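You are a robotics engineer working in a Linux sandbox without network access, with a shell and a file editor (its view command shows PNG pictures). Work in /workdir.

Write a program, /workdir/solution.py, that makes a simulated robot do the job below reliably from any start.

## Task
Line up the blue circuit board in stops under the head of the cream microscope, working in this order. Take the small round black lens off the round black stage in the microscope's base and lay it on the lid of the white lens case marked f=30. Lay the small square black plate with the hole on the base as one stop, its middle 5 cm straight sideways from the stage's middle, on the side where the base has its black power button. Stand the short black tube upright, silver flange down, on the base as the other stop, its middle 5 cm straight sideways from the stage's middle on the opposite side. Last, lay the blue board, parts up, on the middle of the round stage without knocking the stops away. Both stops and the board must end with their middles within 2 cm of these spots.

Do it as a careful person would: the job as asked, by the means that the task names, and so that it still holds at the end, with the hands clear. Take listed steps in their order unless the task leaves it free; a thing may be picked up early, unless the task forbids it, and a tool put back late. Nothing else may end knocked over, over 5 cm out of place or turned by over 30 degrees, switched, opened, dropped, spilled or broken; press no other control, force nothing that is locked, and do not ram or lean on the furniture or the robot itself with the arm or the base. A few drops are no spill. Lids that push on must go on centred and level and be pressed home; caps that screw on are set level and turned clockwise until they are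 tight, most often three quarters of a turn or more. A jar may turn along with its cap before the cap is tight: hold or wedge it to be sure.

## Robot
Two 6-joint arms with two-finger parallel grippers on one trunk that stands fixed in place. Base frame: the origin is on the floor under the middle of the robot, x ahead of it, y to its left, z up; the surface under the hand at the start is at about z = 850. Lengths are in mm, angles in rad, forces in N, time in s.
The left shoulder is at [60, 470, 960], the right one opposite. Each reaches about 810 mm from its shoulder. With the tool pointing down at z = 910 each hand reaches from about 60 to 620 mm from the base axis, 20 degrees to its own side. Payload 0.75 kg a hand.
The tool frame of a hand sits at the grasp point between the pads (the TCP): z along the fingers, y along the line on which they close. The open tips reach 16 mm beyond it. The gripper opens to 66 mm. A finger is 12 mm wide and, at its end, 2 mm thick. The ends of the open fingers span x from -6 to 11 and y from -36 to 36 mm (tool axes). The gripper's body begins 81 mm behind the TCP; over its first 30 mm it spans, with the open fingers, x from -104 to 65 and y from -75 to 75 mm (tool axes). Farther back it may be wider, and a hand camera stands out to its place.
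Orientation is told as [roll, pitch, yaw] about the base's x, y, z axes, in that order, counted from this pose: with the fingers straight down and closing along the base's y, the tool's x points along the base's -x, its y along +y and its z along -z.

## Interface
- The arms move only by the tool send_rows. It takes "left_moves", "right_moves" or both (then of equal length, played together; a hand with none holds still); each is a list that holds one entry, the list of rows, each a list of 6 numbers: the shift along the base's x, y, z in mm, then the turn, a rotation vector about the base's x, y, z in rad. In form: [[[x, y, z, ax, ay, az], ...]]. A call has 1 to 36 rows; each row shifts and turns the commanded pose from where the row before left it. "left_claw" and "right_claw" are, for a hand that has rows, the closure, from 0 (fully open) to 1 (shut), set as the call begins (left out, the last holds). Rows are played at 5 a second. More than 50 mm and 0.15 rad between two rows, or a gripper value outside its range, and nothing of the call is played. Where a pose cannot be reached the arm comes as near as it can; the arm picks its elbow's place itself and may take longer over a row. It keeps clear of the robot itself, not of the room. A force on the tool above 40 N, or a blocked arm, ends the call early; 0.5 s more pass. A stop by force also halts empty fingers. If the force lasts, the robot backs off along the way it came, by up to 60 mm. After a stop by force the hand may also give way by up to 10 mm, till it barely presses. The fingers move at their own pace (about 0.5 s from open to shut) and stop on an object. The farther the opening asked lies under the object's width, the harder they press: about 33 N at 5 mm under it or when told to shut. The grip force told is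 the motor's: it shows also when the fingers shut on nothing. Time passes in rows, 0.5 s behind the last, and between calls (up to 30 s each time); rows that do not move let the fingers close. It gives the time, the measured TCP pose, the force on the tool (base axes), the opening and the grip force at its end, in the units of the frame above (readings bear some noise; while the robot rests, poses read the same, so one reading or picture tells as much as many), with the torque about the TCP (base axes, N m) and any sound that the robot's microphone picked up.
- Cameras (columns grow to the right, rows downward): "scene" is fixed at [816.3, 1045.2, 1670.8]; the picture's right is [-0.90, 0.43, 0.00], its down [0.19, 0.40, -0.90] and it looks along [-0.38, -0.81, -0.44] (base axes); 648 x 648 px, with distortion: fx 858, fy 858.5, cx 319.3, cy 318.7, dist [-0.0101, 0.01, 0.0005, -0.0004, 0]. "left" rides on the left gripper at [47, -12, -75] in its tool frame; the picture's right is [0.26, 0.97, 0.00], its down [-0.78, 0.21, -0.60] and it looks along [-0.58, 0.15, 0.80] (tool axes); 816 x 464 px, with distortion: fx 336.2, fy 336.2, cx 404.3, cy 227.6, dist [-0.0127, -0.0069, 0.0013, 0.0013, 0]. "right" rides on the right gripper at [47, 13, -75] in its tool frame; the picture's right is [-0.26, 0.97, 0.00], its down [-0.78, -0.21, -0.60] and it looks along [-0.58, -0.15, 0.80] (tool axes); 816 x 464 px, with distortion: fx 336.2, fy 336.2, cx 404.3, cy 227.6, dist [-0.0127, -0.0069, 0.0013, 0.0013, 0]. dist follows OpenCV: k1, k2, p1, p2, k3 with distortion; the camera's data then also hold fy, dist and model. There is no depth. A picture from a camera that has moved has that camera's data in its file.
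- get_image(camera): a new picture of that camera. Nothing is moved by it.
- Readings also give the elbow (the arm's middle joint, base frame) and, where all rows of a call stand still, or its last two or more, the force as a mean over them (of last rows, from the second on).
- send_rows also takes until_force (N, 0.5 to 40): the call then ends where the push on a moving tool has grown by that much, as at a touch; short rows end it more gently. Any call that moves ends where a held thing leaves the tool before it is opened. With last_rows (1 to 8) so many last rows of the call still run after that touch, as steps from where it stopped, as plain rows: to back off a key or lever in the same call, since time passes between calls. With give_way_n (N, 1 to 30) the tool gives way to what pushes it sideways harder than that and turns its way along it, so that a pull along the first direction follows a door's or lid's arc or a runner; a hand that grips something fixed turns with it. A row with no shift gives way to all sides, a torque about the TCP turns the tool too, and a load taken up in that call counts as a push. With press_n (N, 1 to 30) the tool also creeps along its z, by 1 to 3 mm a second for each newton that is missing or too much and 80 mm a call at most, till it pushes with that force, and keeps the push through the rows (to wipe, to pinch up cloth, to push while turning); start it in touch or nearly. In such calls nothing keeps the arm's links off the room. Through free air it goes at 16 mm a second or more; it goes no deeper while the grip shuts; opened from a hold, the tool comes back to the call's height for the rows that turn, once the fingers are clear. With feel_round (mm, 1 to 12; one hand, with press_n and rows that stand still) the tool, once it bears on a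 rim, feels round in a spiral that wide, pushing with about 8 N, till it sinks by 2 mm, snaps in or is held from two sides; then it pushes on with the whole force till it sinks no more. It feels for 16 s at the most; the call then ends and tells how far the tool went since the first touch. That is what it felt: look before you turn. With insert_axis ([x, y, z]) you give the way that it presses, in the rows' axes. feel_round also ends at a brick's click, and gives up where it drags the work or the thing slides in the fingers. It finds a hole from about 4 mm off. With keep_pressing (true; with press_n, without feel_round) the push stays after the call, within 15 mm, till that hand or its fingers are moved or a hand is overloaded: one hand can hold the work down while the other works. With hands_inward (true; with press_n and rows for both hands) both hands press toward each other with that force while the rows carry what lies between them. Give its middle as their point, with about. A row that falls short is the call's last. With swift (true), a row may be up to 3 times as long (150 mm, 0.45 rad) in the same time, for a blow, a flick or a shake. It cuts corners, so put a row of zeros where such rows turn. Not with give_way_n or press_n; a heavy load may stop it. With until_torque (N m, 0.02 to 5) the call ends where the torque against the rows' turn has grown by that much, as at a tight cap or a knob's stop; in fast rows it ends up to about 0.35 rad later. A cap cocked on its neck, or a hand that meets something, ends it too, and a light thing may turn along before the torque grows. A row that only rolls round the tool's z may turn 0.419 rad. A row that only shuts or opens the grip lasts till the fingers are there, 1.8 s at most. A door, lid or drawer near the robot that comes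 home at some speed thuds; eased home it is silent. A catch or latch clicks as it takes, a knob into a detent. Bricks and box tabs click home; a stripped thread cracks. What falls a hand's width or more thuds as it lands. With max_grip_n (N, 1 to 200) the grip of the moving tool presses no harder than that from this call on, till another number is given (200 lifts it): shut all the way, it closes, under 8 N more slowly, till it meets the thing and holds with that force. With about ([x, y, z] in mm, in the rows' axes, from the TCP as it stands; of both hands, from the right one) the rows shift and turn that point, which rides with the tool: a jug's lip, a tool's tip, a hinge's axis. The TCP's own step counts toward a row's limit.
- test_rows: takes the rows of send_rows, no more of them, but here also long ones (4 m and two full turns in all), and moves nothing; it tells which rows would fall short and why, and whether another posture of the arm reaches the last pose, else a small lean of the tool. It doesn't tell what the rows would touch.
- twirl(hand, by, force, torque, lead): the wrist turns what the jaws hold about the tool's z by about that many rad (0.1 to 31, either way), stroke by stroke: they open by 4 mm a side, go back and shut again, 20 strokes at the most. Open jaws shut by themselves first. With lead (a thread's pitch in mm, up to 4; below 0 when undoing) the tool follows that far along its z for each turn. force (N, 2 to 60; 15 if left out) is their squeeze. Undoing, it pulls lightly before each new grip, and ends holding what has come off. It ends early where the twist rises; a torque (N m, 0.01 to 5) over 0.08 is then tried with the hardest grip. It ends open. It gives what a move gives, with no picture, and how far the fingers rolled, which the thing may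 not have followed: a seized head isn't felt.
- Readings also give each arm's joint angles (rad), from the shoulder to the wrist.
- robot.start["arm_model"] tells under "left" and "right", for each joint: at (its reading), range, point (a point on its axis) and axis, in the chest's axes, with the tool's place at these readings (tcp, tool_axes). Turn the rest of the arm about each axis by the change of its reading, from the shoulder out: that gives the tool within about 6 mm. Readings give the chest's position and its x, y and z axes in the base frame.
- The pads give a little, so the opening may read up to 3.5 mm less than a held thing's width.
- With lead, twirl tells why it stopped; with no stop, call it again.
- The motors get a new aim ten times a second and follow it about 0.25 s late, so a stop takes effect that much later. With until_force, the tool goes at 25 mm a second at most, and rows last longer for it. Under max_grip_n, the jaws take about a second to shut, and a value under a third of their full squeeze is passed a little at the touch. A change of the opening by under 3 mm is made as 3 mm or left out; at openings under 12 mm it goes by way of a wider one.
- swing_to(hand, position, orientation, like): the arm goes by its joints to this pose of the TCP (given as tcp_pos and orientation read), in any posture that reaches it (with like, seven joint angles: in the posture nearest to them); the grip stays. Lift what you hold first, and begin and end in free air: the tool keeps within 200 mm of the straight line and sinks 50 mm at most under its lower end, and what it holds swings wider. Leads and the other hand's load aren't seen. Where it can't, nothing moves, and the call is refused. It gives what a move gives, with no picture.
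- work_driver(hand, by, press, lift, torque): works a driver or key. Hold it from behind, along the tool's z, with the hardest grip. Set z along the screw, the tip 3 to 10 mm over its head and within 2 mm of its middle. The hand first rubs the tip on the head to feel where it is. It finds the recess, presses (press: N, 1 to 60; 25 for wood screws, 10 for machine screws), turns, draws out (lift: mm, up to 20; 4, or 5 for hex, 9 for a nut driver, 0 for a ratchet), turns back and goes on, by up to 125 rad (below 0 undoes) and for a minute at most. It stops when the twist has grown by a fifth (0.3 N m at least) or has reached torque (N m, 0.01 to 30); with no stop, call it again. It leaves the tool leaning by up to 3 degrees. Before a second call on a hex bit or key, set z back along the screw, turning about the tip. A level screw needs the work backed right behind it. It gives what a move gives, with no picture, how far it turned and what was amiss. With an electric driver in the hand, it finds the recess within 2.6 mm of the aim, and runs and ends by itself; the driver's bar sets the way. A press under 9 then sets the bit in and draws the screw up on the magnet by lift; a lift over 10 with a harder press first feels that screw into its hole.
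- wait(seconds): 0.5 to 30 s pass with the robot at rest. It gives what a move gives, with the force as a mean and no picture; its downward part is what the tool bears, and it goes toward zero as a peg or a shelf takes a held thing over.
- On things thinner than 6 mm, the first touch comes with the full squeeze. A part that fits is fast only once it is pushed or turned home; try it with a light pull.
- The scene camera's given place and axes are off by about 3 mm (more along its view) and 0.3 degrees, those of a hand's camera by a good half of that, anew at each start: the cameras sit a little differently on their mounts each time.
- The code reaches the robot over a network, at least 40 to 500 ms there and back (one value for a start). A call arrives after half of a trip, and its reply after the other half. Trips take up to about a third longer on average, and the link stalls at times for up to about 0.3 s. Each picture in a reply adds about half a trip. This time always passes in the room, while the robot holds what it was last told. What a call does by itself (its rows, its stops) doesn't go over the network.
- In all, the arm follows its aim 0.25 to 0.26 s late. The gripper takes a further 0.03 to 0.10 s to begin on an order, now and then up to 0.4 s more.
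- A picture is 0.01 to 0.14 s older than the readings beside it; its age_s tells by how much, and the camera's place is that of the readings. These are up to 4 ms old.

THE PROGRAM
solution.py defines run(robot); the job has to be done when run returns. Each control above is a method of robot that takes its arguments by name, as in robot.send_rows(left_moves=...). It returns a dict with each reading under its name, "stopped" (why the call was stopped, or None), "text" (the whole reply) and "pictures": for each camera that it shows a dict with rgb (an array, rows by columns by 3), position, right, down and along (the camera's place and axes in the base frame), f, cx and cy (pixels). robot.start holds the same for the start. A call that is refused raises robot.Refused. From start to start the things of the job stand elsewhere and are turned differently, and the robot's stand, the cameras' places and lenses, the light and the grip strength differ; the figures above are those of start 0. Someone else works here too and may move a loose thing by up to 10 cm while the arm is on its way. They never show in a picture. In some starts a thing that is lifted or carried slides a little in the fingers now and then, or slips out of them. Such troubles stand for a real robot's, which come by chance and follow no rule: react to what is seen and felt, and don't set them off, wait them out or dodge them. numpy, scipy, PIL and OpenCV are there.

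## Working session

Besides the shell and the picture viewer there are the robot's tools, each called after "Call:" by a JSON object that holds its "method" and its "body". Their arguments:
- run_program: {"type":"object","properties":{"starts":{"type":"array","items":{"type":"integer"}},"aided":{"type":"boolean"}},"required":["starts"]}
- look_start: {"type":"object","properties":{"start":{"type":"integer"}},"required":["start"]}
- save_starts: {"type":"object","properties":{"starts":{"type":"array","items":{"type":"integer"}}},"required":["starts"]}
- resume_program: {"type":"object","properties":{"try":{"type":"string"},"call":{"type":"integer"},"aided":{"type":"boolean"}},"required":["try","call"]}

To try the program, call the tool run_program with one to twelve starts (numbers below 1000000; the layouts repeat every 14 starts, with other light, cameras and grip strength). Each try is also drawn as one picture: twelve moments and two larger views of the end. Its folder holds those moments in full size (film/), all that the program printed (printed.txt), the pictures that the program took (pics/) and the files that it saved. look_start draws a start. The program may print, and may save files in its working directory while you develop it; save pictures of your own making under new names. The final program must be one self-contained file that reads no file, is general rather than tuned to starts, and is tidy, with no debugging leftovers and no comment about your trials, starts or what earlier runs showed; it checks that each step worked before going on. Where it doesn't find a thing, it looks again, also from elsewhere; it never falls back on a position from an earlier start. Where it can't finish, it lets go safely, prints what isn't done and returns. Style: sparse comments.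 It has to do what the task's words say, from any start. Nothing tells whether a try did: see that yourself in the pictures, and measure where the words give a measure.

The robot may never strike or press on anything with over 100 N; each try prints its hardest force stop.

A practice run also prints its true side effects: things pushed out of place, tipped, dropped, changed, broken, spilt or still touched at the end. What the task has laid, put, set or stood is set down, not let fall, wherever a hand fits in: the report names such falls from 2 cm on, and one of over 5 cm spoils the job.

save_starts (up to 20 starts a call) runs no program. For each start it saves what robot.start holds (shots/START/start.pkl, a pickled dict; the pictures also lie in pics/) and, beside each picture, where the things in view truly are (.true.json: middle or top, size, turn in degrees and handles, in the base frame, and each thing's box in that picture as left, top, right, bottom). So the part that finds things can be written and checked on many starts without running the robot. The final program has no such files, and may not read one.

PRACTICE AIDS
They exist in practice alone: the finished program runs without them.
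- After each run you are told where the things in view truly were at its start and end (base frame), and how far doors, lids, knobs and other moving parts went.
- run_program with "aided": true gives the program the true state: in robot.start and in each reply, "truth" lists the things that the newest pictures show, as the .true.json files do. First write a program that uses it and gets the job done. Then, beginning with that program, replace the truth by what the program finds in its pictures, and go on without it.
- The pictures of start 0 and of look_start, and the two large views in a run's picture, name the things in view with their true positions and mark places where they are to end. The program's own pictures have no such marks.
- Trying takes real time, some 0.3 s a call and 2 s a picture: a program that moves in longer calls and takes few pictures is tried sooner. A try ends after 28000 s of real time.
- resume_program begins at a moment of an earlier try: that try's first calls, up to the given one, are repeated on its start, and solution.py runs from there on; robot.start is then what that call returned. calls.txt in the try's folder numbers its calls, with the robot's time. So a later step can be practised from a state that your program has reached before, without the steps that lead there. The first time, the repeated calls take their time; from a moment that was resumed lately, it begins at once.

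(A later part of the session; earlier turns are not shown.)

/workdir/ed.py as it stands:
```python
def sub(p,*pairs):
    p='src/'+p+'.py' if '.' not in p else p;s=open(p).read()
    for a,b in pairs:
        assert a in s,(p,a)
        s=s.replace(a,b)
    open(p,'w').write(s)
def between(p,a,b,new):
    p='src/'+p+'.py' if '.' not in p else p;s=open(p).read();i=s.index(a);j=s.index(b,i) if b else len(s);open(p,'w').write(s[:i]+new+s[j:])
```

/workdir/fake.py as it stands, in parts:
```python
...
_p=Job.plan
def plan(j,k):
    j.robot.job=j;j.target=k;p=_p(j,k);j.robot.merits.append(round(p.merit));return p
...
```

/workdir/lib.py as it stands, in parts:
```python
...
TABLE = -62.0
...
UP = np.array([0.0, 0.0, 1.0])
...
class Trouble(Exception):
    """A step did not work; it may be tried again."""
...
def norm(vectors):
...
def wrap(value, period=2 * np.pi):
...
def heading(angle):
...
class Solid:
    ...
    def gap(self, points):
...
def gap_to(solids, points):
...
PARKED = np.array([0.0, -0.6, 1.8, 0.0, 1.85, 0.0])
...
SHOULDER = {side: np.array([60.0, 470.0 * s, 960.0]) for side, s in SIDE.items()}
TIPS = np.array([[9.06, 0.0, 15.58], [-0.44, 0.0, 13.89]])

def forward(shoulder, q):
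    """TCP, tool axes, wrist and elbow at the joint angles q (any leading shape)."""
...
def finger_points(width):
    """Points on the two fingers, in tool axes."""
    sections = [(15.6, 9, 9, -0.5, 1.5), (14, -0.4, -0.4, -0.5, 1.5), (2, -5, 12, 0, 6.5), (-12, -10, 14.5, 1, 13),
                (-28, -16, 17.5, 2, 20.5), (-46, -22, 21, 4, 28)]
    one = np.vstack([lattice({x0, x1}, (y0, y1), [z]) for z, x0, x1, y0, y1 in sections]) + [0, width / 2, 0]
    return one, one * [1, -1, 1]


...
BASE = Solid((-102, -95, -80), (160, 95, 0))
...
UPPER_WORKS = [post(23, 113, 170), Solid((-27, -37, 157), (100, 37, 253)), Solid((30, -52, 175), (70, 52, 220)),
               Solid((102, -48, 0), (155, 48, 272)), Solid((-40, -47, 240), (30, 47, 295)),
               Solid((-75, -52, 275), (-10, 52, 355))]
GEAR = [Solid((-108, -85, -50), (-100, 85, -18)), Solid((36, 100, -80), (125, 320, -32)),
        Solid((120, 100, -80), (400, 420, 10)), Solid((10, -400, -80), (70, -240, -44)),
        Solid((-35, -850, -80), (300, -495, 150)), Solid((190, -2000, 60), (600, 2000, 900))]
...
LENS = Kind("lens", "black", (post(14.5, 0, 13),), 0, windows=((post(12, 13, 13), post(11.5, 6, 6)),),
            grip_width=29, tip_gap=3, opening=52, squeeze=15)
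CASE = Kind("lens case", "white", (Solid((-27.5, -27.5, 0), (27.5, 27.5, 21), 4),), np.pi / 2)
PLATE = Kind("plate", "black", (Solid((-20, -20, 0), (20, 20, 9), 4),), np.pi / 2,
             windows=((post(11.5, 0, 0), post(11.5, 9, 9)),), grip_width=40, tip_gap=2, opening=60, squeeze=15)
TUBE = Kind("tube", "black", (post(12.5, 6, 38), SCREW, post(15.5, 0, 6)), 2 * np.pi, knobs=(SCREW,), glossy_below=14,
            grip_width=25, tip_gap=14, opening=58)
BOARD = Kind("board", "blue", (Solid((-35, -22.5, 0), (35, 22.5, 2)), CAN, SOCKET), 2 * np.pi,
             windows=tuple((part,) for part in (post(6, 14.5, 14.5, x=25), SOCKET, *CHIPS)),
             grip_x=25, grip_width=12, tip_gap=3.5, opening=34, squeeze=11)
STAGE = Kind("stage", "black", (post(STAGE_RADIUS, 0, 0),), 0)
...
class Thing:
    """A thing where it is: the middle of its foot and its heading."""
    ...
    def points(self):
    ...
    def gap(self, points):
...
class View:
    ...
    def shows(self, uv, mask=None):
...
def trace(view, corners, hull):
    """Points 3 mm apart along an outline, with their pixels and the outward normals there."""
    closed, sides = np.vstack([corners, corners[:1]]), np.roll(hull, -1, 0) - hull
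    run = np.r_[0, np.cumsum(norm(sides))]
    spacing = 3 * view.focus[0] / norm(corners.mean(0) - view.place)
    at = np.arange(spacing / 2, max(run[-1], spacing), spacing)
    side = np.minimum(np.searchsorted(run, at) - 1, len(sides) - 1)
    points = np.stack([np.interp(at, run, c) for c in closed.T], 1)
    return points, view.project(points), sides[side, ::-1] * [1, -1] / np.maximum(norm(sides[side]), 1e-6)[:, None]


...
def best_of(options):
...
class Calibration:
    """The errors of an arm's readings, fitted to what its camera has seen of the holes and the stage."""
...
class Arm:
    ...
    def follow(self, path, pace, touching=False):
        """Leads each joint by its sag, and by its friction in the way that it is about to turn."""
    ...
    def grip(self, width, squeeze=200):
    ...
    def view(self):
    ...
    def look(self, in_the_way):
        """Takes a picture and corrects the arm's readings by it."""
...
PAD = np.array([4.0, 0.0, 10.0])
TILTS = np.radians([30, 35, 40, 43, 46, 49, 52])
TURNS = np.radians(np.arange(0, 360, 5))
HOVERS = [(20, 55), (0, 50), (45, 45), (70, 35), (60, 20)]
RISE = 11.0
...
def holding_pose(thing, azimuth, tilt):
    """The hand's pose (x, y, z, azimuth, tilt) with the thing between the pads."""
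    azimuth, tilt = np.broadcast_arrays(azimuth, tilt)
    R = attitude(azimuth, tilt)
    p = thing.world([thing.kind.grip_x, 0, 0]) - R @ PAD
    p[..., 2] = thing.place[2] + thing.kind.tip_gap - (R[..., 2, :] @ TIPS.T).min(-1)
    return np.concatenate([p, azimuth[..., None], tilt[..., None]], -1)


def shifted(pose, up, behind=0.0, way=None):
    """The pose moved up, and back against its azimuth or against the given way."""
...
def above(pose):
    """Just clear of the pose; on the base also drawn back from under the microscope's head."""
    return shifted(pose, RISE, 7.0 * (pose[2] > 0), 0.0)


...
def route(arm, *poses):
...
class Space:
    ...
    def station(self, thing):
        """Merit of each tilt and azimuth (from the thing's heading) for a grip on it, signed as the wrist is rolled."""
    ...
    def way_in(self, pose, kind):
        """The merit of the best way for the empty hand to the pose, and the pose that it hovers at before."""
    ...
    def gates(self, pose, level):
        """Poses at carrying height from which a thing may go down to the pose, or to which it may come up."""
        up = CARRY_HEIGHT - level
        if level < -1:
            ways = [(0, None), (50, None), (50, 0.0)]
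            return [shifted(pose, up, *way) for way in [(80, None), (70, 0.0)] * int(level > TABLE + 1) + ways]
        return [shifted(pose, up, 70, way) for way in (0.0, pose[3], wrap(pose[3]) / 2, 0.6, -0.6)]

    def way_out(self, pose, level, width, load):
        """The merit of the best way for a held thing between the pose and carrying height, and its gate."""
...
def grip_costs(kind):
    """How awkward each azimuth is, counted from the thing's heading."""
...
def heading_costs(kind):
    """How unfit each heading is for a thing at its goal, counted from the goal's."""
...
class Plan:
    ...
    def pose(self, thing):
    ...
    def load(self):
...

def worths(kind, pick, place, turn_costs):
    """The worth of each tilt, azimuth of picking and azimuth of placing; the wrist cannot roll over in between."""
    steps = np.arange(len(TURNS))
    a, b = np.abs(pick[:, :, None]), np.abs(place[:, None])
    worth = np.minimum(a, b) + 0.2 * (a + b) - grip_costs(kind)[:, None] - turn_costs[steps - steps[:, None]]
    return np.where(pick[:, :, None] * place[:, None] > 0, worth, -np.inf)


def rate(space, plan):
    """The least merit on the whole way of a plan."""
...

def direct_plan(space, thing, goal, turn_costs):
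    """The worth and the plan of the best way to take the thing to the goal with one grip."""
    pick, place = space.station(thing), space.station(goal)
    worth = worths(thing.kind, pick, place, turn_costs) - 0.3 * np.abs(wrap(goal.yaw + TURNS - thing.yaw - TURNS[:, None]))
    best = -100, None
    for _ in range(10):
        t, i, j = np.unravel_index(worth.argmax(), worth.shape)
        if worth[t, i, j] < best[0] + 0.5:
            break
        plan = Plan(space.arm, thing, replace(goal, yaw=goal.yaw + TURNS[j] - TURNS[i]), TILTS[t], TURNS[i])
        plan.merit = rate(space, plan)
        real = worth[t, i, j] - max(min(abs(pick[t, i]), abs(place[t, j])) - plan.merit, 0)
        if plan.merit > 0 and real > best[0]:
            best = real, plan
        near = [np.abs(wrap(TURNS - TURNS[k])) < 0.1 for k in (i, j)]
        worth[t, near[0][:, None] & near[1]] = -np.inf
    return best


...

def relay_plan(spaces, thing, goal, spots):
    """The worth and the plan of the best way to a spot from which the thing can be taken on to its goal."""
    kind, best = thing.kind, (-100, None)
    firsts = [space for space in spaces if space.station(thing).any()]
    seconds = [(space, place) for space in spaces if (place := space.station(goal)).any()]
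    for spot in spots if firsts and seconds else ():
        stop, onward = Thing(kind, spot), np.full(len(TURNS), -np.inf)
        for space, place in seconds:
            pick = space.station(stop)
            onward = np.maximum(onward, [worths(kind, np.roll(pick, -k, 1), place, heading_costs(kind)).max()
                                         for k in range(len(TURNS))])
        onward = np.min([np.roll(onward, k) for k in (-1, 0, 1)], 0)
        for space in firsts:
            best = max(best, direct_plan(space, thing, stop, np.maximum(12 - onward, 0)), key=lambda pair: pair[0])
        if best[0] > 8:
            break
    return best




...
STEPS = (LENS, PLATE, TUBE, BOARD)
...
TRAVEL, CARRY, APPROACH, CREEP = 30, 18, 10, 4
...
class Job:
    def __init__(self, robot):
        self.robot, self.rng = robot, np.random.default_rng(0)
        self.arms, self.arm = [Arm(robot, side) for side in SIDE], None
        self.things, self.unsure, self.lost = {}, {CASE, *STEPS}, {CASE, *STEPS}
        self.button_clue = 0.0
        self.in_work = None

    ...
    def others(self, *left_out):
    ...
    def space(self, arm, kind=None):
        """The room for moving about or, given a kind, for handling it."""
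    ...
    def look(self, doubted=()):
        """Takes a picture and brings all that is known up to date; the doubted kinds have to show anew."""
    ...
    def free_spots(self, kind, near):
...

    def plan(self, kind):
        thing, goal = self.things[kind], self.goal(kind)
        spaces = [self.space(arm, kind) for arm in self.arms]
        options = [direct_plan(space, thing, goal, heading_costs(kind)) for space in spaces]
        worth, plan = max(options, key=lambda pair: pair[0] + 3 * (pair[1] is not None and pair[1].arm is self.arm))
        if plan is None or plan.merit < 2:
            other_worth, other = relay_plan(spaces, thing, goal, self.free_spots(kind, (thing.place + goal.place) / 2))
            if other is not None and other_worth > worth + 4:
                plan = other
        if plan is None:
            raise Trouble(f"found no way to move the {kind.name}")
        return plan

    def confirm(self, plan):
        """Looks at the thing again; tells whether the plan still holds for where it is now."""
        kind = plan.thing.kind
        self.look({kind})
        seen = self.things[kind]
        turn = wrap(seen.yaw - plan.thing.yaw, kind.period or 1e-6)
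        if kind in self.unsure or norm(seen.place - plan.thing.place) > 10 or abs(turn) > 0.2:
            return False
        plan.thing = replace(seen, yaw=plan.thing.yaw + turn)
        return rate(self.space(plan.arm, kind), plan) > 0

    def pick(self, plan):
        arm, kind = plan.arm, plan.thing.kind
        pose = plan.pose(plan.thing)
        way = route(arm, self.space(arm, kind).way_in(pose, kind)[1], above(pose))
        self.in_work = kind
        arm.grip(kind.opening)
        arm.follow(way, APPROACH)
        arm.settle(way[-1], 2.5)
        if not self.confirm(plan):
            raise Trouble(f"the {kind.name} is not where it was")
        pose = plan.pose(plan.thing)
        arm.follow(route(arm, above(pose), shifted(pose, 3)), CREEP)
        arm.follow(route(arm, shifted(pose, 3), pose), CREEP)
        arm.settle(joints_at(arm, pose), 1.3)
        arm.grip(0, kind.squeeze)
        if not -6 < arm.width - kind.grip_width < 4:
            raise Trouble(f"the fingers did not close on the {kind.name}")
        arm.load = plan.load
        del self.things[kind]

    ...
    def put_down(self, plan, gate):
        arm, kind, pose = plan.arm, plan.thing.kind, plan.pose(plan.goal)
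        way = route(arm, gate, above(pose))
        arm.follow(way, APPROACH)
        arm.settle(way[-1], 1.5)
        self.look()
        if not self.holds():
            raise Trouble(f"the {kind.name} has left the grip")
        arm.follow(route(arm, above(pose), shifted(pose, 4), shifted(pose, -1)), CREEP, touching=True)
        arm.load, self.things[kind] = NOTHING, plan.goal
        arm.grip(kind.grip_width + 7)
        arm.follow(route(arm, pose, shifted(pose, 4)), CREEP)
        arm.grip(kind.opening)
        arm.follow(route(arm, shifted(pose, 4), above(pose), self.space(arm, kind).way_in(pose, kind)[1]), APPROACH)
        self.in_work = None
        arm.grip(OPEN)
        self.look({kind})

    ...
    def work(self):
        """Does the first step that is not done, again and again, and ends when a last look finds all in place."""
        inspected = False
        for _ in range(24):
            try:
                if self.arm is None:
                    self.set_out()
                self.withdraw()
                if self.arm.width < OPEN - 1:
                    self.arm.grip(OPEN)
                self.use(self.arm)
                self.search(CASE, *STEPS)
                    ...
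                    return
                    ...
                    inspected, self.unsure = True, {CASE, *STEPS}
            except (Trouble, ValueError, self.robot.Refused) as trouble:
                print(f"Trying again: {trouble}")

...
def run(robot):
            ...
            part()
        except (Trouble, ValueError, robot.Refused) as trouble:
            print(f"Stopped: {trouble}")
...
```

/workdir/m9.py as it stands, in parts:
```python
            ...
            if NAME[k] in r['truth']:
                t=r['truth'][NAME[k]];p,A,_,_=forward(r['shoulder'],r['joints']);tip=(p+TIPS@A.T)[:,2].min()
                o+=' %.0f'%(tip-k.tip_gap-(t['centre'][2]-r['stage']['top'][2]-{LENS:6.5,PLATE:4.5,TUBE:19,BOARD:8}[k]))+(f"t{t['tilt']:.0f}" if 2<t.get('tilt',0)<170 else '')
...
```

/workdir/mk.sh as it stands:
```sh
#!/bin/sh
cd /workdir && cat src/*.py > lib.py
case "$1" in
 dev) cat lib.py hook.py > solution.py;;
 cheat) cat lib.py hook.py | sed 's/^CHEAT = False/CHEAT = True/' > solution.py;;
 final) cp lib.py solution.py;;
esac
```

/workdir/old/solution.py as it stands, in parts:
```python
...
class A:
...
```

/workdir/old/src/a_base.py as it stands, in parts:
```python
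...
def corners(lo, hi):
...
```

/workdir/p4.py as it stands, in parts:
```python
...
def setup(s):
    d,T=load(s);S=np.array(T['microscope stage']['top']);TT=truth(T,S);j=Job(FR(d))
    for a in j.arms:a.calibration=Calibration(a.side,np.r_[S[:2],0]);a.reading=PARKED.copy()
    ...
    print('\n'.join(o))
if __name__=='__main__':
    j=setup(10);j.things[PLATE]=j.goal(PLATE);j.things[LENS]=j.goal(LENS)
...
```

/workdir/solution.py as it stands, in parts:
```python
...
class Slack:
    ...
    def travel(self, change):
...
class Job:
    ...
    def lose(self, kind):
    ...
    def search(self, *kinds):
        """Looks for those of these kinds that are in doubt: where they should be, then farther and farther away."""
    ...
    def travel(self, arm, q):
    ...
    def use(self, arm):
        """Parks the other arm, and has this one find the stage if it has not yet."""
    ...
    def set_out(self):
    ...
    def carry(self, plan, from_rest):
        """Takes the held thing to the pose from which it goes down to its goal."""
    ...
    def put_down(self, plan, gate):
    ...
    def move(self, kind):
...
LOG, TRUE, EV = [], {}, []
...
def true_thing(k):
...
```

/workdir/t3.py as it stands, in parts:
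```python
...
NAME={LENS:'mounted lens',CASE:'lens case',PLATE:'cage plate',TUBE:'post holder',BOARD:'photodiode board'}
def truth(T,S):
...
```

```bash
cd /workdir && export OMP_NUM_THREADS=1 OPENBLAS_NUM_THREADS=1; python3 - <<'EOF'
from ed import *
sub('c_room',("grip_width=29, tip_gap=3","grip_width=29, tip_gap=1.1"),("grip_width=40, tip_gap=2","grip_width=40, tip_gap=0.7"),("grip_width=12, tip_gap=3.5","grip_width=12, tip_gap=3"),("tip_gap=14","tip_gap=10"))
sub('b_kin',("TIPS = np.array([[9.06, 0.0, 15.58], [-0.44, 0.0, 13.89]])","FINGERTIP = np.array([-3.4, 0.0, 16.5])"),
 ("[(15.6, 9, 9, -0.5, 1.5), (14, -0.4, -0.4, -0.5, 1.5), (2, -5, 12, 0, 6.5),","[(16, -3.4, 9, -0.5, 1.5), (2, -6, 12, 0, 6.5),"))
sub('i_plan',("- (R[..., 2, :] @ TIPS.T).min(-1)","- R[..., 2, :] @ FINGERTIP"),
 ("def worths(kind, pick, place, turn_costs):","def worths(pick, place, pick_costs, turn_costs):"),
 ("- grip_costs(kind)[:, None] - turn_costs","- pick_costs[..., None] - turn_costs"),
 ("def direct_plan(space, thing, goal, turn_costs):","def direct_plan(space, thing, goal, pick_costs, turn_costs):"),
 ("worth = worths(thing.kind, pick, place, turn_costs) -","worth = worths(pick, place, pick_costs, turn_costs) -"),
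 ("def relay_plan(spaces, thing, goal, spots):","def relay_plan(spaces, thing, goal, pick_costs, spots):"),
 ("worths(kind, np.roll(pick, -k, 1), place, heading_costs(kind))","worths(np.roll(pick, -k, 1), place, grip_costs(kind), heading_costs(kind))"),
 ("            best = max(best, direct_plan(space, thing, stop, np.maximum(12 - onward, 0)), key=lambda pair: pair[0])","            best = best_of([best, direct_plan(space, thing, stop, pick_costs, np.maximum(12 - onward, 0))])"))
sub('j_job',("shifted(pose, 4), shifted(pose, -1))","shifted(pose, 4), pose)"),
 ("        self.button_clue = 0.0\n","        self.pick_costs = {kind: np.tile(grip_costs(kind), (len(TILTS), 1)) for kind in STEPS}\n        self.button_clue = 0.0\n"),
 ("""        arm.grip(0, kind.squeeze)
        if not -6""","""        arm.grip(0, kind.squeeze)
        if arm.width > kind.grip_width + 2:
            arm.follow(route(arm, pose, shifted(pose, 2)), CREEP, touching=True)
            arm.grip(0, kind.squeeze)
        if not -6"""))
between('j_job',"    def plan(","    def pick(",'''    def plan(self, kind):
        """The best way to move the thing; a grip like one that was tried before counts less."""
        thing, goal, costs = self.things[kind], self.goal(kind), self.pick_costs[kind]
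        spaces = [self.space(arm, kind) for arm in self.arms]
        options = [direct_plan(space, thing, goal, costs, heading_costs(kind)) for space in spaces]
        worth, plan = max(options, key=lambda pair: pair[0] + 3 * (pair[1] is not None and pair[1].arm is self.arm))
        if plan is None or plan.merit < 2:
            spots = self.free_spots(kind, (thing.place + goal.place) / 2)
            other_worth, other = relay_plan(spaces, thing, goal, costs, spots)
            if other is not None and other_worth > worth + 4:
                plan = other
        if plan is None:
            raise Trouble(f"found no way to move the {kind.name}")
        costs += 2 * (np.abs(TILTS - plan.tilt) < 0.1)[:, None] * (np.abs(wrap(TURNS - plan.grip_turn)) < 0.3)
        return plan

    def confirm(self, plan):
        """Looks at the thing again; tells whether the plan still holds for what the picture shows."""
        kind = plan.thing.kind
        self.look({kind})
        seen = self.things[kind]
        turn = wrap(seen.yaw - plan.thing.yaw, kind.period or 1e-6)
        if kind in self.lost or norm(seen.place - plan.thing.place) > 10 or abs(turn) > 0.2:
            return False
        plan.thing = replace(seen, yaw=plan.thing.yaw + turn)
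        return rate(self.space(plan.arm, kind), plan) > 0

''')
sub('m9.py',("tip=(p+TIPS@A.T)[:,2].min()","tip=(p+A@FINGERTIP)[2]"))
EOF
./mk.sh final; (python3 fake.py 0 28 0.4 0.01 0.01 q & python3 fake.py 28 56 0.4 0.01 0.01 q; wait)
```

```text
35 7 ok t406 looks37 cpu7 gap-1.6 tube@62 [8, 8, 9, 10, 12, 12, 12, 9, 9] lensl latel tuber oardr ['stop1', 'moved lens [32.4  6.6  0. ] 166', 'stop9', 'slip tube [-190.  -72.  -62.]', 'slip tube [-147.5  -92.   -62. ]'] []
38 10 ok t348 looks36 cpu8 gap-1.5 lens case@13 [8, 12, 6, 6, 6, 11, 5] lensl latel tuber tubel oardl ['moved lens case [-217.2  230.8  -62. ] -34', 'slip lens [-251.5  172.2  -62. ]', 'stop54'] []
49 7 FAIL t90 looks11 cpu2 gap17.2 tube@19 [8, 5]  ['moved lens [ 17.5 -53.2   0. ] -165'] [", None, cv2.INTER_LINEAR, borderMode=outside) cv2.error: OpenCV(4.12.0) /io/opencv/modules/imgproc/src/imgwarp.cpp:1713: error: (-215:Assertion failed) dst.cols < SHRT_MAX && dst.rows < SHRT_MAX && src.cols < SHRT_MAX && src.rows < SHRT_MAX in function 'remap'"]
27 of 28
17 3 FAIL t56 looks8 cpu1 gap12.7 works@9 [3]  ['moved lens case [-41.5 195.  -62. ] 73'] [", None, cv2.INTER_LINEAR, borderMode=outside) cv2.error: OpenCV(4.12.0) /io/opencv/modules/imgproc/src/imgwarp.cpp:1713: error: (-215:Assertion failed) dst.cols < SHRT_MAX && dst.rows < SHRT_MAX && src.cols < SHRT_MAX && src.rows < SHRT_MAX in function 'remap'"]
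27 of 28
```

```bash
cd /workdir && export OMP_NUM_THREADS=1 OPENBLAS_NUM_THREADS=1; python3 - <<'EOF'
from ed import *
sub('f_find',("spacing = 3 * view.focus[0] / norm(corners.mean(0) - view.place)","spacing = max(3 * view.focus[0] / norm(corners.mean(0) - view.place), run[-1] / 200)"))
sub('j_job',("except (Trouble, ValueError, self.robot.Refused)","except (Trouble, ValueError, cv2.error, self.robot.Refused)"),("except (Trouble, ValueError, robot.Refused)","except (Trouble, ValueError, cv2.error, robot.Refused)"))
EOF
./mk.sh final; (python3 fake.py 56 112 0.5 0.005 0.005 q & python3 fake.py 112 168 0.5 0.005 0.005 q; wait) | cut -c1-420
```

```text
150 10 FAIL t215 looks22 cpu78 gap10.6 works@26 [8, 12, 6, 6] lensl latel ['moved lens [-71.7  39.1   0. ] -176', 'moved tube [  36.2 -157.   -62. ] -78'] ['Trying again: the fingers did not close on the tube', 'Trying again: found no way to move the tube']
162 8 ok t260 looks32 cpu5 gap-0.1 lens case@15 [8, 12, 9, 12, 9, 9] lensr later tuber oardr ['moved lens [33.7 24.9  0. ] -170', 'moved lens case [-282.5  315.1  -62. ] 143', 'stop49', 'moved board [-207.4 -189.7  -62. ] -173'] []
55 of 56
102 4 FAIL t42 looks4 cpu36 gap34.2 works@6 [8]  ['moved lens [ 36.6 -39.9   0. ] 170'] ['Trying again: found no way to move the lens']
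103 5 FAIL t37 looks5 cpu151 gap25.2 works@7 [8]  ['moved lens [55.  25.6  0. ] 166'] ['Trying again: found no way to move the lens']
54 of 56
```

```bash
cd /workdir && export OMP_NUM_THREADS=1 OPENBLAS_NUM_THREADS=1; cat > m11.py <<'EOF'
"""things that moved while no hand was near them"""
import sys,glob,pickle
from lib import *
from t3 import NAME
np.set_printoptions(precision=0,suppress=True)
for run in [r for a in sys.argv[1].split(',') for r in sorted(glob.glob('runs/'+a))]:
    try:R=pickle.load(open(run+'/looks.pkl','rb'))
    except Exception:continue
    last={};touched=set();o=''
    for i,r in enumerate(R):
        if not r.get('stage'):continue
        p=forward(r['shoulder'],r['joints'])[0]
        for k,n in NAME.items():
            if n in r['truth']:
                t=r['truth'][n];c=np.array(t['centre'])-r['stage']['top']
                if n in last and n not in touched and norm(c-last[n][0])>6:o+=f" #{i} {k.name} {last[n][0]}>{c} turn {wrap(t['yaw']-last[n][1],360):.0f}"
                last[n]=c,t['yaw']
            if n in last and k is not CASE and r['width']<62 and norm(p-last[n][0])<50:touched.add(n)
    if o:print(run[5:],o)
EOF
python3 m11.py '006*,008*,009*,01*'
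```

```text
Traceback (most recent call last):
  File "/workdir/m11.py", line 12, in <module>
    p=forward(r['shoulder'],r['joints'])[0]
              ~^^^^^^^^^^^^
KeyError: 'shoulder'
```

```bash
cd /workdir && export OMP_NUM_THREADS=1 OPENBLAS_NUM_THREADS=1; python3 m11.py '009*,01*'; grep -h -i 'lens' runs/006_start5/events.txt | head -8 | cut -c1-200;  head -30 runs/010_start13/events.txt | grep -v '  go' | cut -c1-160
```

```text
010_start11  #3 lens [0. 0. 6.]>[-75.  66.   6.] turn -2
010_start13  #3 lens [0. 0. 6.]>[-74. -53.   6.] turn 1
013_start101  #14 tube [-189.   17.  -43.]>[-181.  -49.  -43.] turn 1
013_start104  #14 tube [-238.   26.  -43.]>[-156.  -15.  -43.] turn -5
013_start107  #11 plate [-222.   71.  -58.]>[-174.   91.  -58.] turn -1
   see lens [0.2 0.7 0. ] 0 err [0.2 0.7 0. ] 0
   see lens case [-168.5  213.7  -62. ] 60 err [0.5 0.7 0. ] 0
PLAN lens right m3.5 tilt 49 az -55>-30 [0.2 0.7 0. ] > [-168.5  213.7  -41. ]
   see lens [ 54.1 -55.7   0. ] 0 err [0.1 0.3 0. ] 0
PLAN lens right m11.4 tilt 46 az 70>70 [ 54.1 -55.7   0. ] > [-168.5  213.7  -41. ]
   see lens [ 53.5 -55.1   0. ] 0 err [-0.5  0.9  0. ] 0
 look 0 call 4 l cam [-114.  -49.  176.] grid stage w 66.0 | lens0.9 | unsure case,tube,oard,late btn0.0
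 look 1 call 6 l cam [-190.   51.  231.] grid stage w 66.0 | lens1.0 tube0.6 late0.7 | unsure case,oard btn0.0
 look 2 call 8 l cam [-293.   80.  230.] grid  w 66.0 | tube0.2 late0.6 case1.0 oard!! [ -68. -210.  -62.] e[ 0.3 -1.5  0. ] y180 | unsure  btn0.0
PLAN lens left m8.3 tilt 52 az 25>25 [-0.1 -1.   0. ] > [-164.8  134.3  -41. ]
 look 3 call 10 l cam [-60. -17. 153.] grid stage w 66.0 | lens0.4 | unsure  btn0.0
PLAN lens left m12.0 tilt 30 az 10>10 [-74.3 -53.3   0. ] > [-164.8  134.3  -41. ]
 look 4 call 12 l cam [-103.  -47.  161.] grid  w 66.0 | lens0.3 tube0.9 | unsure  btn0.0
  grip 13 52 -> 52.0 0.0
 look 5 call 15 l cam [-87. -43. 116.] grid  w 52.0 | lens0.3 | unsure  btn0.0
  grip 18 0 -> 28.7 33.2
 look 6 call 21 l cam [-250.  129.  128.] grid  w 28.6 | case0.9 | unsure  btn0.0
 look 7 call 24 l cam [-171.  145.   78.] grid  w 28.6 | case0.2 | unsure  btn0.0
  grip 26 52 -> 51.6 0.0
  grip 28 66.0 -> 65.6 0.0
```

```bash
cd /workdir && export OMP_NUM_THREADS=1 OPENBLAS_NUM_THREADS=1; head -20 p4.py; cat > p5.py <<'EOF'
"""coverage of the planner for moved things: p5.py KIND n"""
import sys,time
from lib import *
from dev import load
from t3 import truth
from multiprocessing import Pool
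np.set_printoptions(precision=0,suppress=True,linewidth=200)
class Rb:Refused=KeyError
def setup(n):
    d,T=load(n);r=Rb();r.start=d;S=np.array(T['microscope stage']['top']);j=Job(r)
    for a in j.arms:a.calibration=Calibration(a.side,np.r_[S[:2],0]);a.reading=PARKED.copy()
    j.arms.sort(key=lambda a:norm(a.shoulder));j.arm=j.arms[0];j.things=truth(T,S);j.unsure=set();j.lost=set();return j
def spots(n,k,N):
    rng=np.random.default_rng(n);j=setup(n);t=j.things[k];size=max(norm(Thing(k,np.zeros(3)).points()[:,:2]));o=[]
    while len(o)<N:
        p=t.place+rng.uniform(50,100)*heading(rng.uniform(0,7));u=replace(t,place=p);P=u.points()
        if k is LENS:
            if BASE.gap(P*[1,1,0]-40*UP).max()>0 or gap_to(UPPER_WORKS,P).min()<8:continue
        elif P[:,0].min()<-292 or gap_to([BASE]+GEAR+j.others(k),np.vstack([P,p])*[1,1,0]+(TABLE+3)*UP).min()<10:continue
        o.append(u)
    return o
def one(a):
    n,k,N=a;k=globals()[k];out=[]
    for u in spots(n,k,N):
        j=setup(n);j.things[k]=u
        kk=LENS if k is CASE else k
        for b in STEPS[:STEPS.index(kk)]:j.things[b]=j.goal(b)
        try:p=j.plan(kk);out.append((p.merit,u.place[:2],norm(p.goal.place-j.goal(kk).place)>1))
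        except Trouble:out.append((-1,u.place[:2],0))
    return f"{n} {sum(m<0 for m,_,_ in out)}/{N} relay {sum(r for _,_,r in out)} tight {sum(0<m<2 for m,_,_ in out)} "+' '.join(str(p) for m,p,_ in out if m<0)
if __name__=='__main__':
    for k in sys.argv[1].split(','):
        print(k);print('\n'.join(Pool(2).map(one,[(n,k,int(sys.argv[2])) for n in range(14)],1)))
EOF
time python3 p5.py LENS 16
```

```text
from lib import *
from dev import load
from t3 import truth
np.set_printoptions(precision=1,suppress=True,linewidth=220)
class FR:
    def __init__(s,d): s.start=d
def setup(s):
    d,T=load(s);S=np.array(T['microscope stage']['top']);TT=truth(T,S);j=Job(FR(d))
    for a in j.arms:a.calibration=Calibration(a.side,np.r_[S[:2],0]);a.reading=PARKED.copy()
    j.things=TT;j.unsure=set();j.arm=j.arms[0];return j
def show(st,yaw):
    o=[]
    for t,row in zip(TILTS,st):
        i=np.nonzero(row)[0]
        if len(i):o.append(f't{np.degrees(t):.0f}: '+' '.join(f'{np.degrees(wrap(TURNS[k]+yaw)):.0f}:{row[k]:.0f}' for k in i[::2]))
    print('\n'.join(o))
if __name__=='__main__':
    j=setup(10);j.things[PLATE]=j.goal(PLATE);j.things[LENS]=j.goal(LENS)
    for a in j.arms:
        sp=j.space(a,TUBE);print(a.side,a.shoulder,j.things[TUBE].place,np.degrees(j.things[TUBE].yaw));show(sp.station(j.things[TUBE]),j.things[TUBE].yaw);print('goal');show(sp.station(j.goal(TUBE)),j.goal(TUBE).yaw)
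LENS
0 2/16 relay 0 tight 1 [75. 20.] [74. -4.]
1 1/16 relay 0 tight 0 [76. 15.]
2 1/16 relay 0 tight 0 [ 79. -28.]
3 2/16 relay 0 tight 0 [43. 25.] [55. 41.]
4 2/16 relay 0 tight 0 [ 52. -49.] [ 53. -66.]
5 2/16 relay 1 tight 1 [67. 22.] [76. 35.]
6 3/16 relay 0 tight 1 [ 65. -65.] [ 54. -12.] [71. -5.]
7 1/16 relay 1 tight 1 [77. 24.]
8 0/16 relay 0 tight 0 
9 0/16 relay 5 tight 0 
10 1/16 relay 0 tight 2 [ 78. -32.]
11 1/16 relay 0 tight 0 [78. 16.]
12 2/16 relay 0 tight 0 [72. 15.] [79. 28.]
13 2/16 relay 0 tight 0 [ 54. -36.] [72. 27.]
real	1m44.680s
user	3m22.182s
sys	0m2.093s
```

```bash
cd /workdir && export OMP_NUM_THREADS=1 OPENBLAS_NUM_THREADS=1; cat > p6.py <<'EOF'
import lib
from p5 import *
lib.TILTS=T=np.radians([0,10,20,30,40,46,49,52,55,58,61,65,70])
def one(a):
    n,p=a;j=setup(n);t=Thing(LENS,np.r_[p,0.]);j.things[LENS]=t;o=f'{n} {p}'
    for arm in j.arms:
        sp=j.space(arm,LENS);st=sp.station(t);o+=f' | {arm.side[0]}'
        for tt,row in zip(T,st):
            i=np.nonzero(row)[0]
            if len(i):k=np.abs(row).argmax();o+=f' t{np.degrees(tt):.0f}:{np.degrees(wrap(TURNS[k])):.0f}m{row[k]:.0f}n{len(i)}'
    return o
L=[(0,(75,20)),(0,(74,-4)),(1,(76,15)),(2,(79,-28)),(3,(43,25)),(3,(55,41)),(4,(52,-49)),(4,(53,-66)),(5,(67,22)),(5,(76,35)),(6,(65,-65)),(6,(54,-12)),(6,(71,-5)),(7,(77,24)),(10,(78,-32)),(12,(72,15)),(13,(54,-36))]
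print('\n'.join(Pool(2).map(one,L)))
EOF
python3 p6.py
```

```text
0 (75, 20) | r t40:-40m-1n4 t46:-35m-3n5 t49:-45m-0n1 t52:-45m-0n1 t55:-45m-0n1 t58:-45m-0n1 t61:-45m-0n1 t65:-45m-0n1 | l
0 (74, -4) | r t40:45m1n3 t46:35m3n5 | l
1 (76, 15) | r t40:-35m-1n2 t46:-30m-3n4 | l
2 (79, -28) | r t40:25m1n2 t46:20m3n3 | l
3 (43, 25) | r t46:65m3n3 t49:70m4n2 t52:70m5n1 t55:70m3n2 t58:75m3n2 t61:75m4n2 | l t55:-50m-1n3 t58:-50m-3n4 t61:-50m-5n4
3 (55, 41) | r t46:-5m-1n1 | l t55:-40m2n4 t58:-40m4n5 t61:-40m5n6
4 (52, -49) | l t46:0m3n3 | r t52:50m2n4 t55:50m4n6 t58:40m-5n7 t61:40m-7n8 t65:55m7n6 t70:55m2n5
4 (53, -66) | l t46:-5m3n4 | r t49:50m2n4 t52:50m4n7 t55:50m6n9 t58:50m7n10 t61:55m8n11 t65:30m-9n9 t70:65m2n9
5 (67, 22) | r t40:-30m-1n1 t46:-30m-3n6 | l
5 (76, 35) | r t40:-25m-1n1 t46:-25m-3n4 | l
6 (65, -65) | r t46:5m3n5 t55:25m1n1 t58:25m2n1 t61:25m4n1 t65:25m4n2 t70:30m2n2 | l
6 (54, -12) | r t46:25m3n3 | l
6 (71, -5) | r | l
7 (77, 24) | l t46:-25m3n3 | r
10 (78, -32) | l | r
12 (72, 15) | l t40:-35m-1n4 t46:-45m-3n9 t49:-45m-3n3 t52:-45m-3n3 t55:-50m-2n4 t58:-50m-2n4 t61:-50m-2n3 t65:-50m-2n3 t70:-55m-1n3 | r
13 (54, -36) | l t46:15m2n1 | r
```

```bash
cd /workdir && export OMP_NUM_THREADS=1 OPENBLAS_NUM_THREADS=1; time python3 p5.py PLATE,TUBE,BOARD,CASE 12 | grep -v ' 0/12 relay . tight 0'
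```

```text
PLATE
5 1/12 relay 0 tight 0 [-157.   -6.]
8 0/12 relay 2 tight 1 
10 1/12 relay 1 tight 1 [-117. -136.]
TUBE
1 1/12 relay 0 tight 1 [ -22. -121.]
5 0/12 relay 1 tight 1 
8 0/12 relay 0 tight 1 
10 5/12 relay 3 tight 0 [  24. -162.] [   3. -126.] [   4. -149.] [  26. -188.] [   8. -145.]
BOARD
CASE
3 0/12 relay 0 tight 5 
real	1m28.526s
user	2m47.354s
sys	0m2.625s
```

```bash
cd /workdir && export OMP_NUM_THREADS=1 OPENBLAS_NUM_THREADS=1; cat > p7.py <<'EOF'
from p5 import *
def one(a):
    n,k,p=a;k=globals()[k];j=setup(n);t=replace(j.things[k],place=np.r_[p,j.things[k].place[2]]);j.things[k]=t;o=f'{n} {k.name} {p}'
    for b in STEPS[:STEPS.index(k)]:j.things[b]=j.goal(b)
    for arm in j.arms:
        sp=j.space(arm,k);st=sp.station(t)*(grip_costs(k)<100);g=sp.station(j.goal(k));o+=f' | {arm.side[0]}'
        if not st.any():continue
        best=[]
        for ti,i in zip(*np.nonzero(st)):
            pl=Plan(arm,t,t,TILTS[ti],TURNS[i]);pose=pl.pose(t)
            best.append((min(a:=sp.way_in(pose,k)[0],b:=sp.way_out(pose,t.place[2],k.grip_width,pl.load)[0]),a,b,ti,i))
        m,a,b,ti,i=max(best);o+=f' t{np.degrees(TILTS[ti]):.0f} az{np.degrees(wrap(TURNS[i]+t.yaw)):.0f} st{st[ti,i]:.1f} in{a:.1f} out{b:.1f} goal{(g[ti]*st[ti,i]>0).sum()}'
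    return o
L=[(0,(75,20)),(0,(74,-4)),(1,(76,15)),(2,(79,-28)),(3,(43,25)),(3,(55,41)),(4,(52,-49)),(4,(53,-66)),(5,(67,22)),(5,(76,35)),(6,(65,-65)),(6,(54,-12)),(7,(77,24)),(12,(72,15)),(13,(54,-36))]
L=[(n,'LENS',p) for n,p in L]+[(5,'PLATE',(-157,-6)),(10,'PLATE',(-117,-136)),(1,'TUBE',(-22,-121)),(10,'TUBE',(24,-162)),(10,'TUBE',(3,-126)),(10,'TUBE',(26,-188))]
print('\n'.join(Pool(2).map(one,L)))
EOF
python3 p7.py; python3 -c "
from p5 import *
for n in (1,5,10):
    j=setup(n);print(n,[(k.name,t.place[:2],round(np.degrees(t.yaw))) for k,t in j.things.items()],[(a.side,a.shoulder) for a in j.arms])"
```

```text
0 lens (75, 20) | r t46 az-45 st-0.0 in0.0 out1.3 goal16 | l
0 lens (74, -4) | r t46 az45 st1.0 in-15.9 out-4.7 goal2 | l
1 lens (76, 15) | r t46 az-40 st-0.4 in-15.9 out-4.7 goal24 | l
2 lens (79, -28) | r t46 az30 st0.5 in-16.9 out-5.9 goal8 | l
3 lens (43, 25) | r t52 az70 st4.7 in4.7 out4.7 goal0 | l
3 lens (55, 41) | r t46 az-5 st-0.7 in-17.5 out-4.7 goal8 | l
4 lens (52, -49) | l t46 az5 st1.9 in-15.4 out-4.7 goal15 | r t52 az50 st1.6 in1.6 out1.6 goal0
4 lens (53, -66) | l t46 az0 st0.9 in-14.6 out-4.7 goal15 | r t52 az35 st-4.3 in4.3 out4.3 goal0
5 lens (67, 22) | r t46 az-35 st-1.3 in-11.0 out-1.6 goal16 | l
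5 lens (76, 35) | r t46 az-30 st-0.5 in-11.5 out-4.7 goal16 | l
6 lens (65, -65) | r t46 az15 st0.3 in0.3 out0.3 goal18 | l
6 lens (54, -12) | r t46 az30 st0.5 in0.2 out0.2 goal18 | l
7 lens (77, 24) | l t46 az-20 st2.4 in-17.0 out-6.4 goal35 | r
12 lens (72, 15) | l t52 az-45 st-3.0 in3.0 out3.6 goal26 | r
13 lens (54, -36) | l t46 az15 st2.4 in-14.1 out-1.1 goal18 | r
5 plate (-157, -6) | r | l
10 plate (-117, -136) | l | r
1 tube (-22, -121) | r | l
10 tube (24, -162) | l | r
10 tube (3, -126) | l | r
10 tube (26, -188) | l | r
1 [('lens', array([0., 0.]), -180), ('lens case', array([-206.,  220.]), 36), ('plate', array([-151.,   48.]), 24), ('tube', array([ -76., -141.]), -173), ('board', array([-172., -219.]), -180)] [('right', array([-540., -120.,   48.])), ('left', array([-540.,  820.,   48.]))]
5 [('lens', array([0., 0.]), -180), ('lens case', array([-169.,  213.]), -30), ('plate', array([-158.,   81.]), -86), ('tube', array([-202.,  -56.]), 86), ('board', array([-133., -299.]), -180)] [('right', array([-540., -220.,   48.])), ('left', array([-540.,  720.,   48.]))]
10 [('lens', array([0., 0.]), 180), ('lens case', array([-198.,  197.]), -7), ('plate', array([-145.,  -86.]), 49), ('tube', array([ -54., -130.]), -64), ('board', array([ -41., -233.]), 180)] [('left', array([-540.,  320.,   48.])), ('right', array([-540., -620.,   48.]))]
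```

```bash
cd /workdir && export OMP_NUM_THREADS=1 OPENBLAS_NUM_THREADS=1; python3 - <<'EOF'
from ed import *
sub('i_plan',("TILTS = np.radians([30, 35,","TILTS = np.radians([0, 15, 30, 35,"),
("(70, 35), (60, 20)]","(70, 35), (60, 20), (95, 15)]"),
("    return shifted(pose, RISE, 7.0 * (pose[2] > 0), 0.0)","    if pose[0] > 20 and pose[2] > 0:\n        return shifted(pose, 4, 22)\n    return shifted(pose, RISE, 7.0 * (pose[2] > 0), 0.0)"),
("        return [shifted(pose, up, 70, way) for way in (0.0, pose[3], wrap(pose[3]) / 2, 0.6, -0.6)]",
 "        ways = (0.0, pose[3], wrap(pose[3]) / 2, 0.6, -0.6)\n        return [shifted(pose, up, 70 + max(pose[0], 0), way) for way in ways]"))
sub('j_job',("{kind: np.tile(grip_costs(kind), (len(TILTS), 1)) for kind in STEPS}","{kind: grip_costs(kind) + 2.0 * (TILTS[:, None] < 0.5) for kind in STEPS}"))
EOF
./mk.sh final; python3 p7.py; python3 p5.py LENS 16 | grep -v ' 0/16 relay . tight 0'
```

```text
0 lens (75, 20) | r t46 az-35 st-2.6 in2.6 out2.6 goal16 | l
0 lens (74, -4) | r t46 az35 st2.6 in2.6 out2.6 goal2 | l
1 lens (76, 15) | r t46 az-35 st-1.8 in1.8 out2.6 goal24 | l
2 lens (79, -28) | r t46 az25 st2.6 in2.3 out2.3 goal9 | l
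3 lens (43, 25) | r t52 az70 st4.7 in4.7 out4.7 goal0 | l
3 lens (55, 41) | r t46 az-5 st-0.7 in-17.5 out-3.7 goal8 | l
4 lens (52, -49) | l t46 az5 st1.9 in1.9 out1.9 goal15 | r t52 az50 st1.6 in1.6 out1.6 goal0
4 lens (53, -66) | l t46 az-5 st2.6 in2.4 out2.4 goal15 | r t52 az50 st4.4 in4.4 out4.4 goal0
5 lens (67, 22) | r t46 az-30 st-2.6 in2.6 out2.6 goal16 | l
5 lens (76, 35) | r t46 az-25 st-2.6 in2.6 out2.6 goal16 | l
6 lens (65, -65) | r t46 az5 st2.6 in2.6 out2.6 goal18 | l
6 lens (54, -12) | r t46 az25 st2.6 in2.6 out2.6 goal18 | l
7 lens (77, 24) | l t46 az-30 st2.5 in2.5 out2.6 goal35 | r
12 lens (72, 15) | l t46 az-45 st-3.0 in3.0 out6.2 goal27 | r
13 lens (54, -36) | l t46 az15 st2.4 in-14.1 out-0.7 goal18 | r
5 plate (-157, -6) | r t0 az4 st-12.0 in12.0 out12.0 goal0 | l
10 plate (-117, -136) | l | r
1 tube (-22, -121) | r | l
10 tube (24, -162) | l | r
10 tube (3, -126) | l | r
10 tube (26, -188) | l | r
LENS
0 0/16 relay 1 tight 1 
1 0/16 relay 0 tight 1 
2 0/16 relay 0 tight 1 
3 1/16 relay 0 tight 2 [55. 41.]
4 1/16 relay 0 tight 0 [ 52. -49.]
5 0/16 relay 0 tight 1 
6 1/16 relay 0 tight 0 [71. -5.]
10 1/16 relay 0 tight 0 [ 78. -32.]
11 0/16 relay 0 tight 1 
12 0/16 relay 1 tight 1 
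13 1/16 relay 0 tight 0 [ 54. -36.]
```

```bash
cd /workdir && cat > exp3.py <<'EOF'

# ======== experiment: put the lens deep under the head, forget it, then do the job
_work = Job.work
def work(job):
    job.set_out(); job.use(job.arm); job.search(CASE, *STEPS)
    S = tuple(TRUE['microscope stage']['top'][:2]); home = job.things[LENS]
    spot = {(550, -300): (74, -4), (550, 100): (53, -66), (600, -250): (67, 22), (700, -550): (54, -12)}[S]
    job.goal = lambda k: Thing(LENS, np.r_[spot, 0.])
    deliver = job.deliver
    job.deliver = lambda plan: job.put_down(plan, job.carry(plan, True))
    try: job.move(LENS)
    except Trouble as t: print('setup', t)
    del job.goal, job.deliver
    print('lens at', true_thing(LENS).place)
    job.travel(job.arm, PARKED); job.things[LENS] = home; job.lose(LENS)
    _work(job)
Job.work = work
EOF
./mk.sh dev; cat exp3.py >> solution.py
```

```text
(no output)
```

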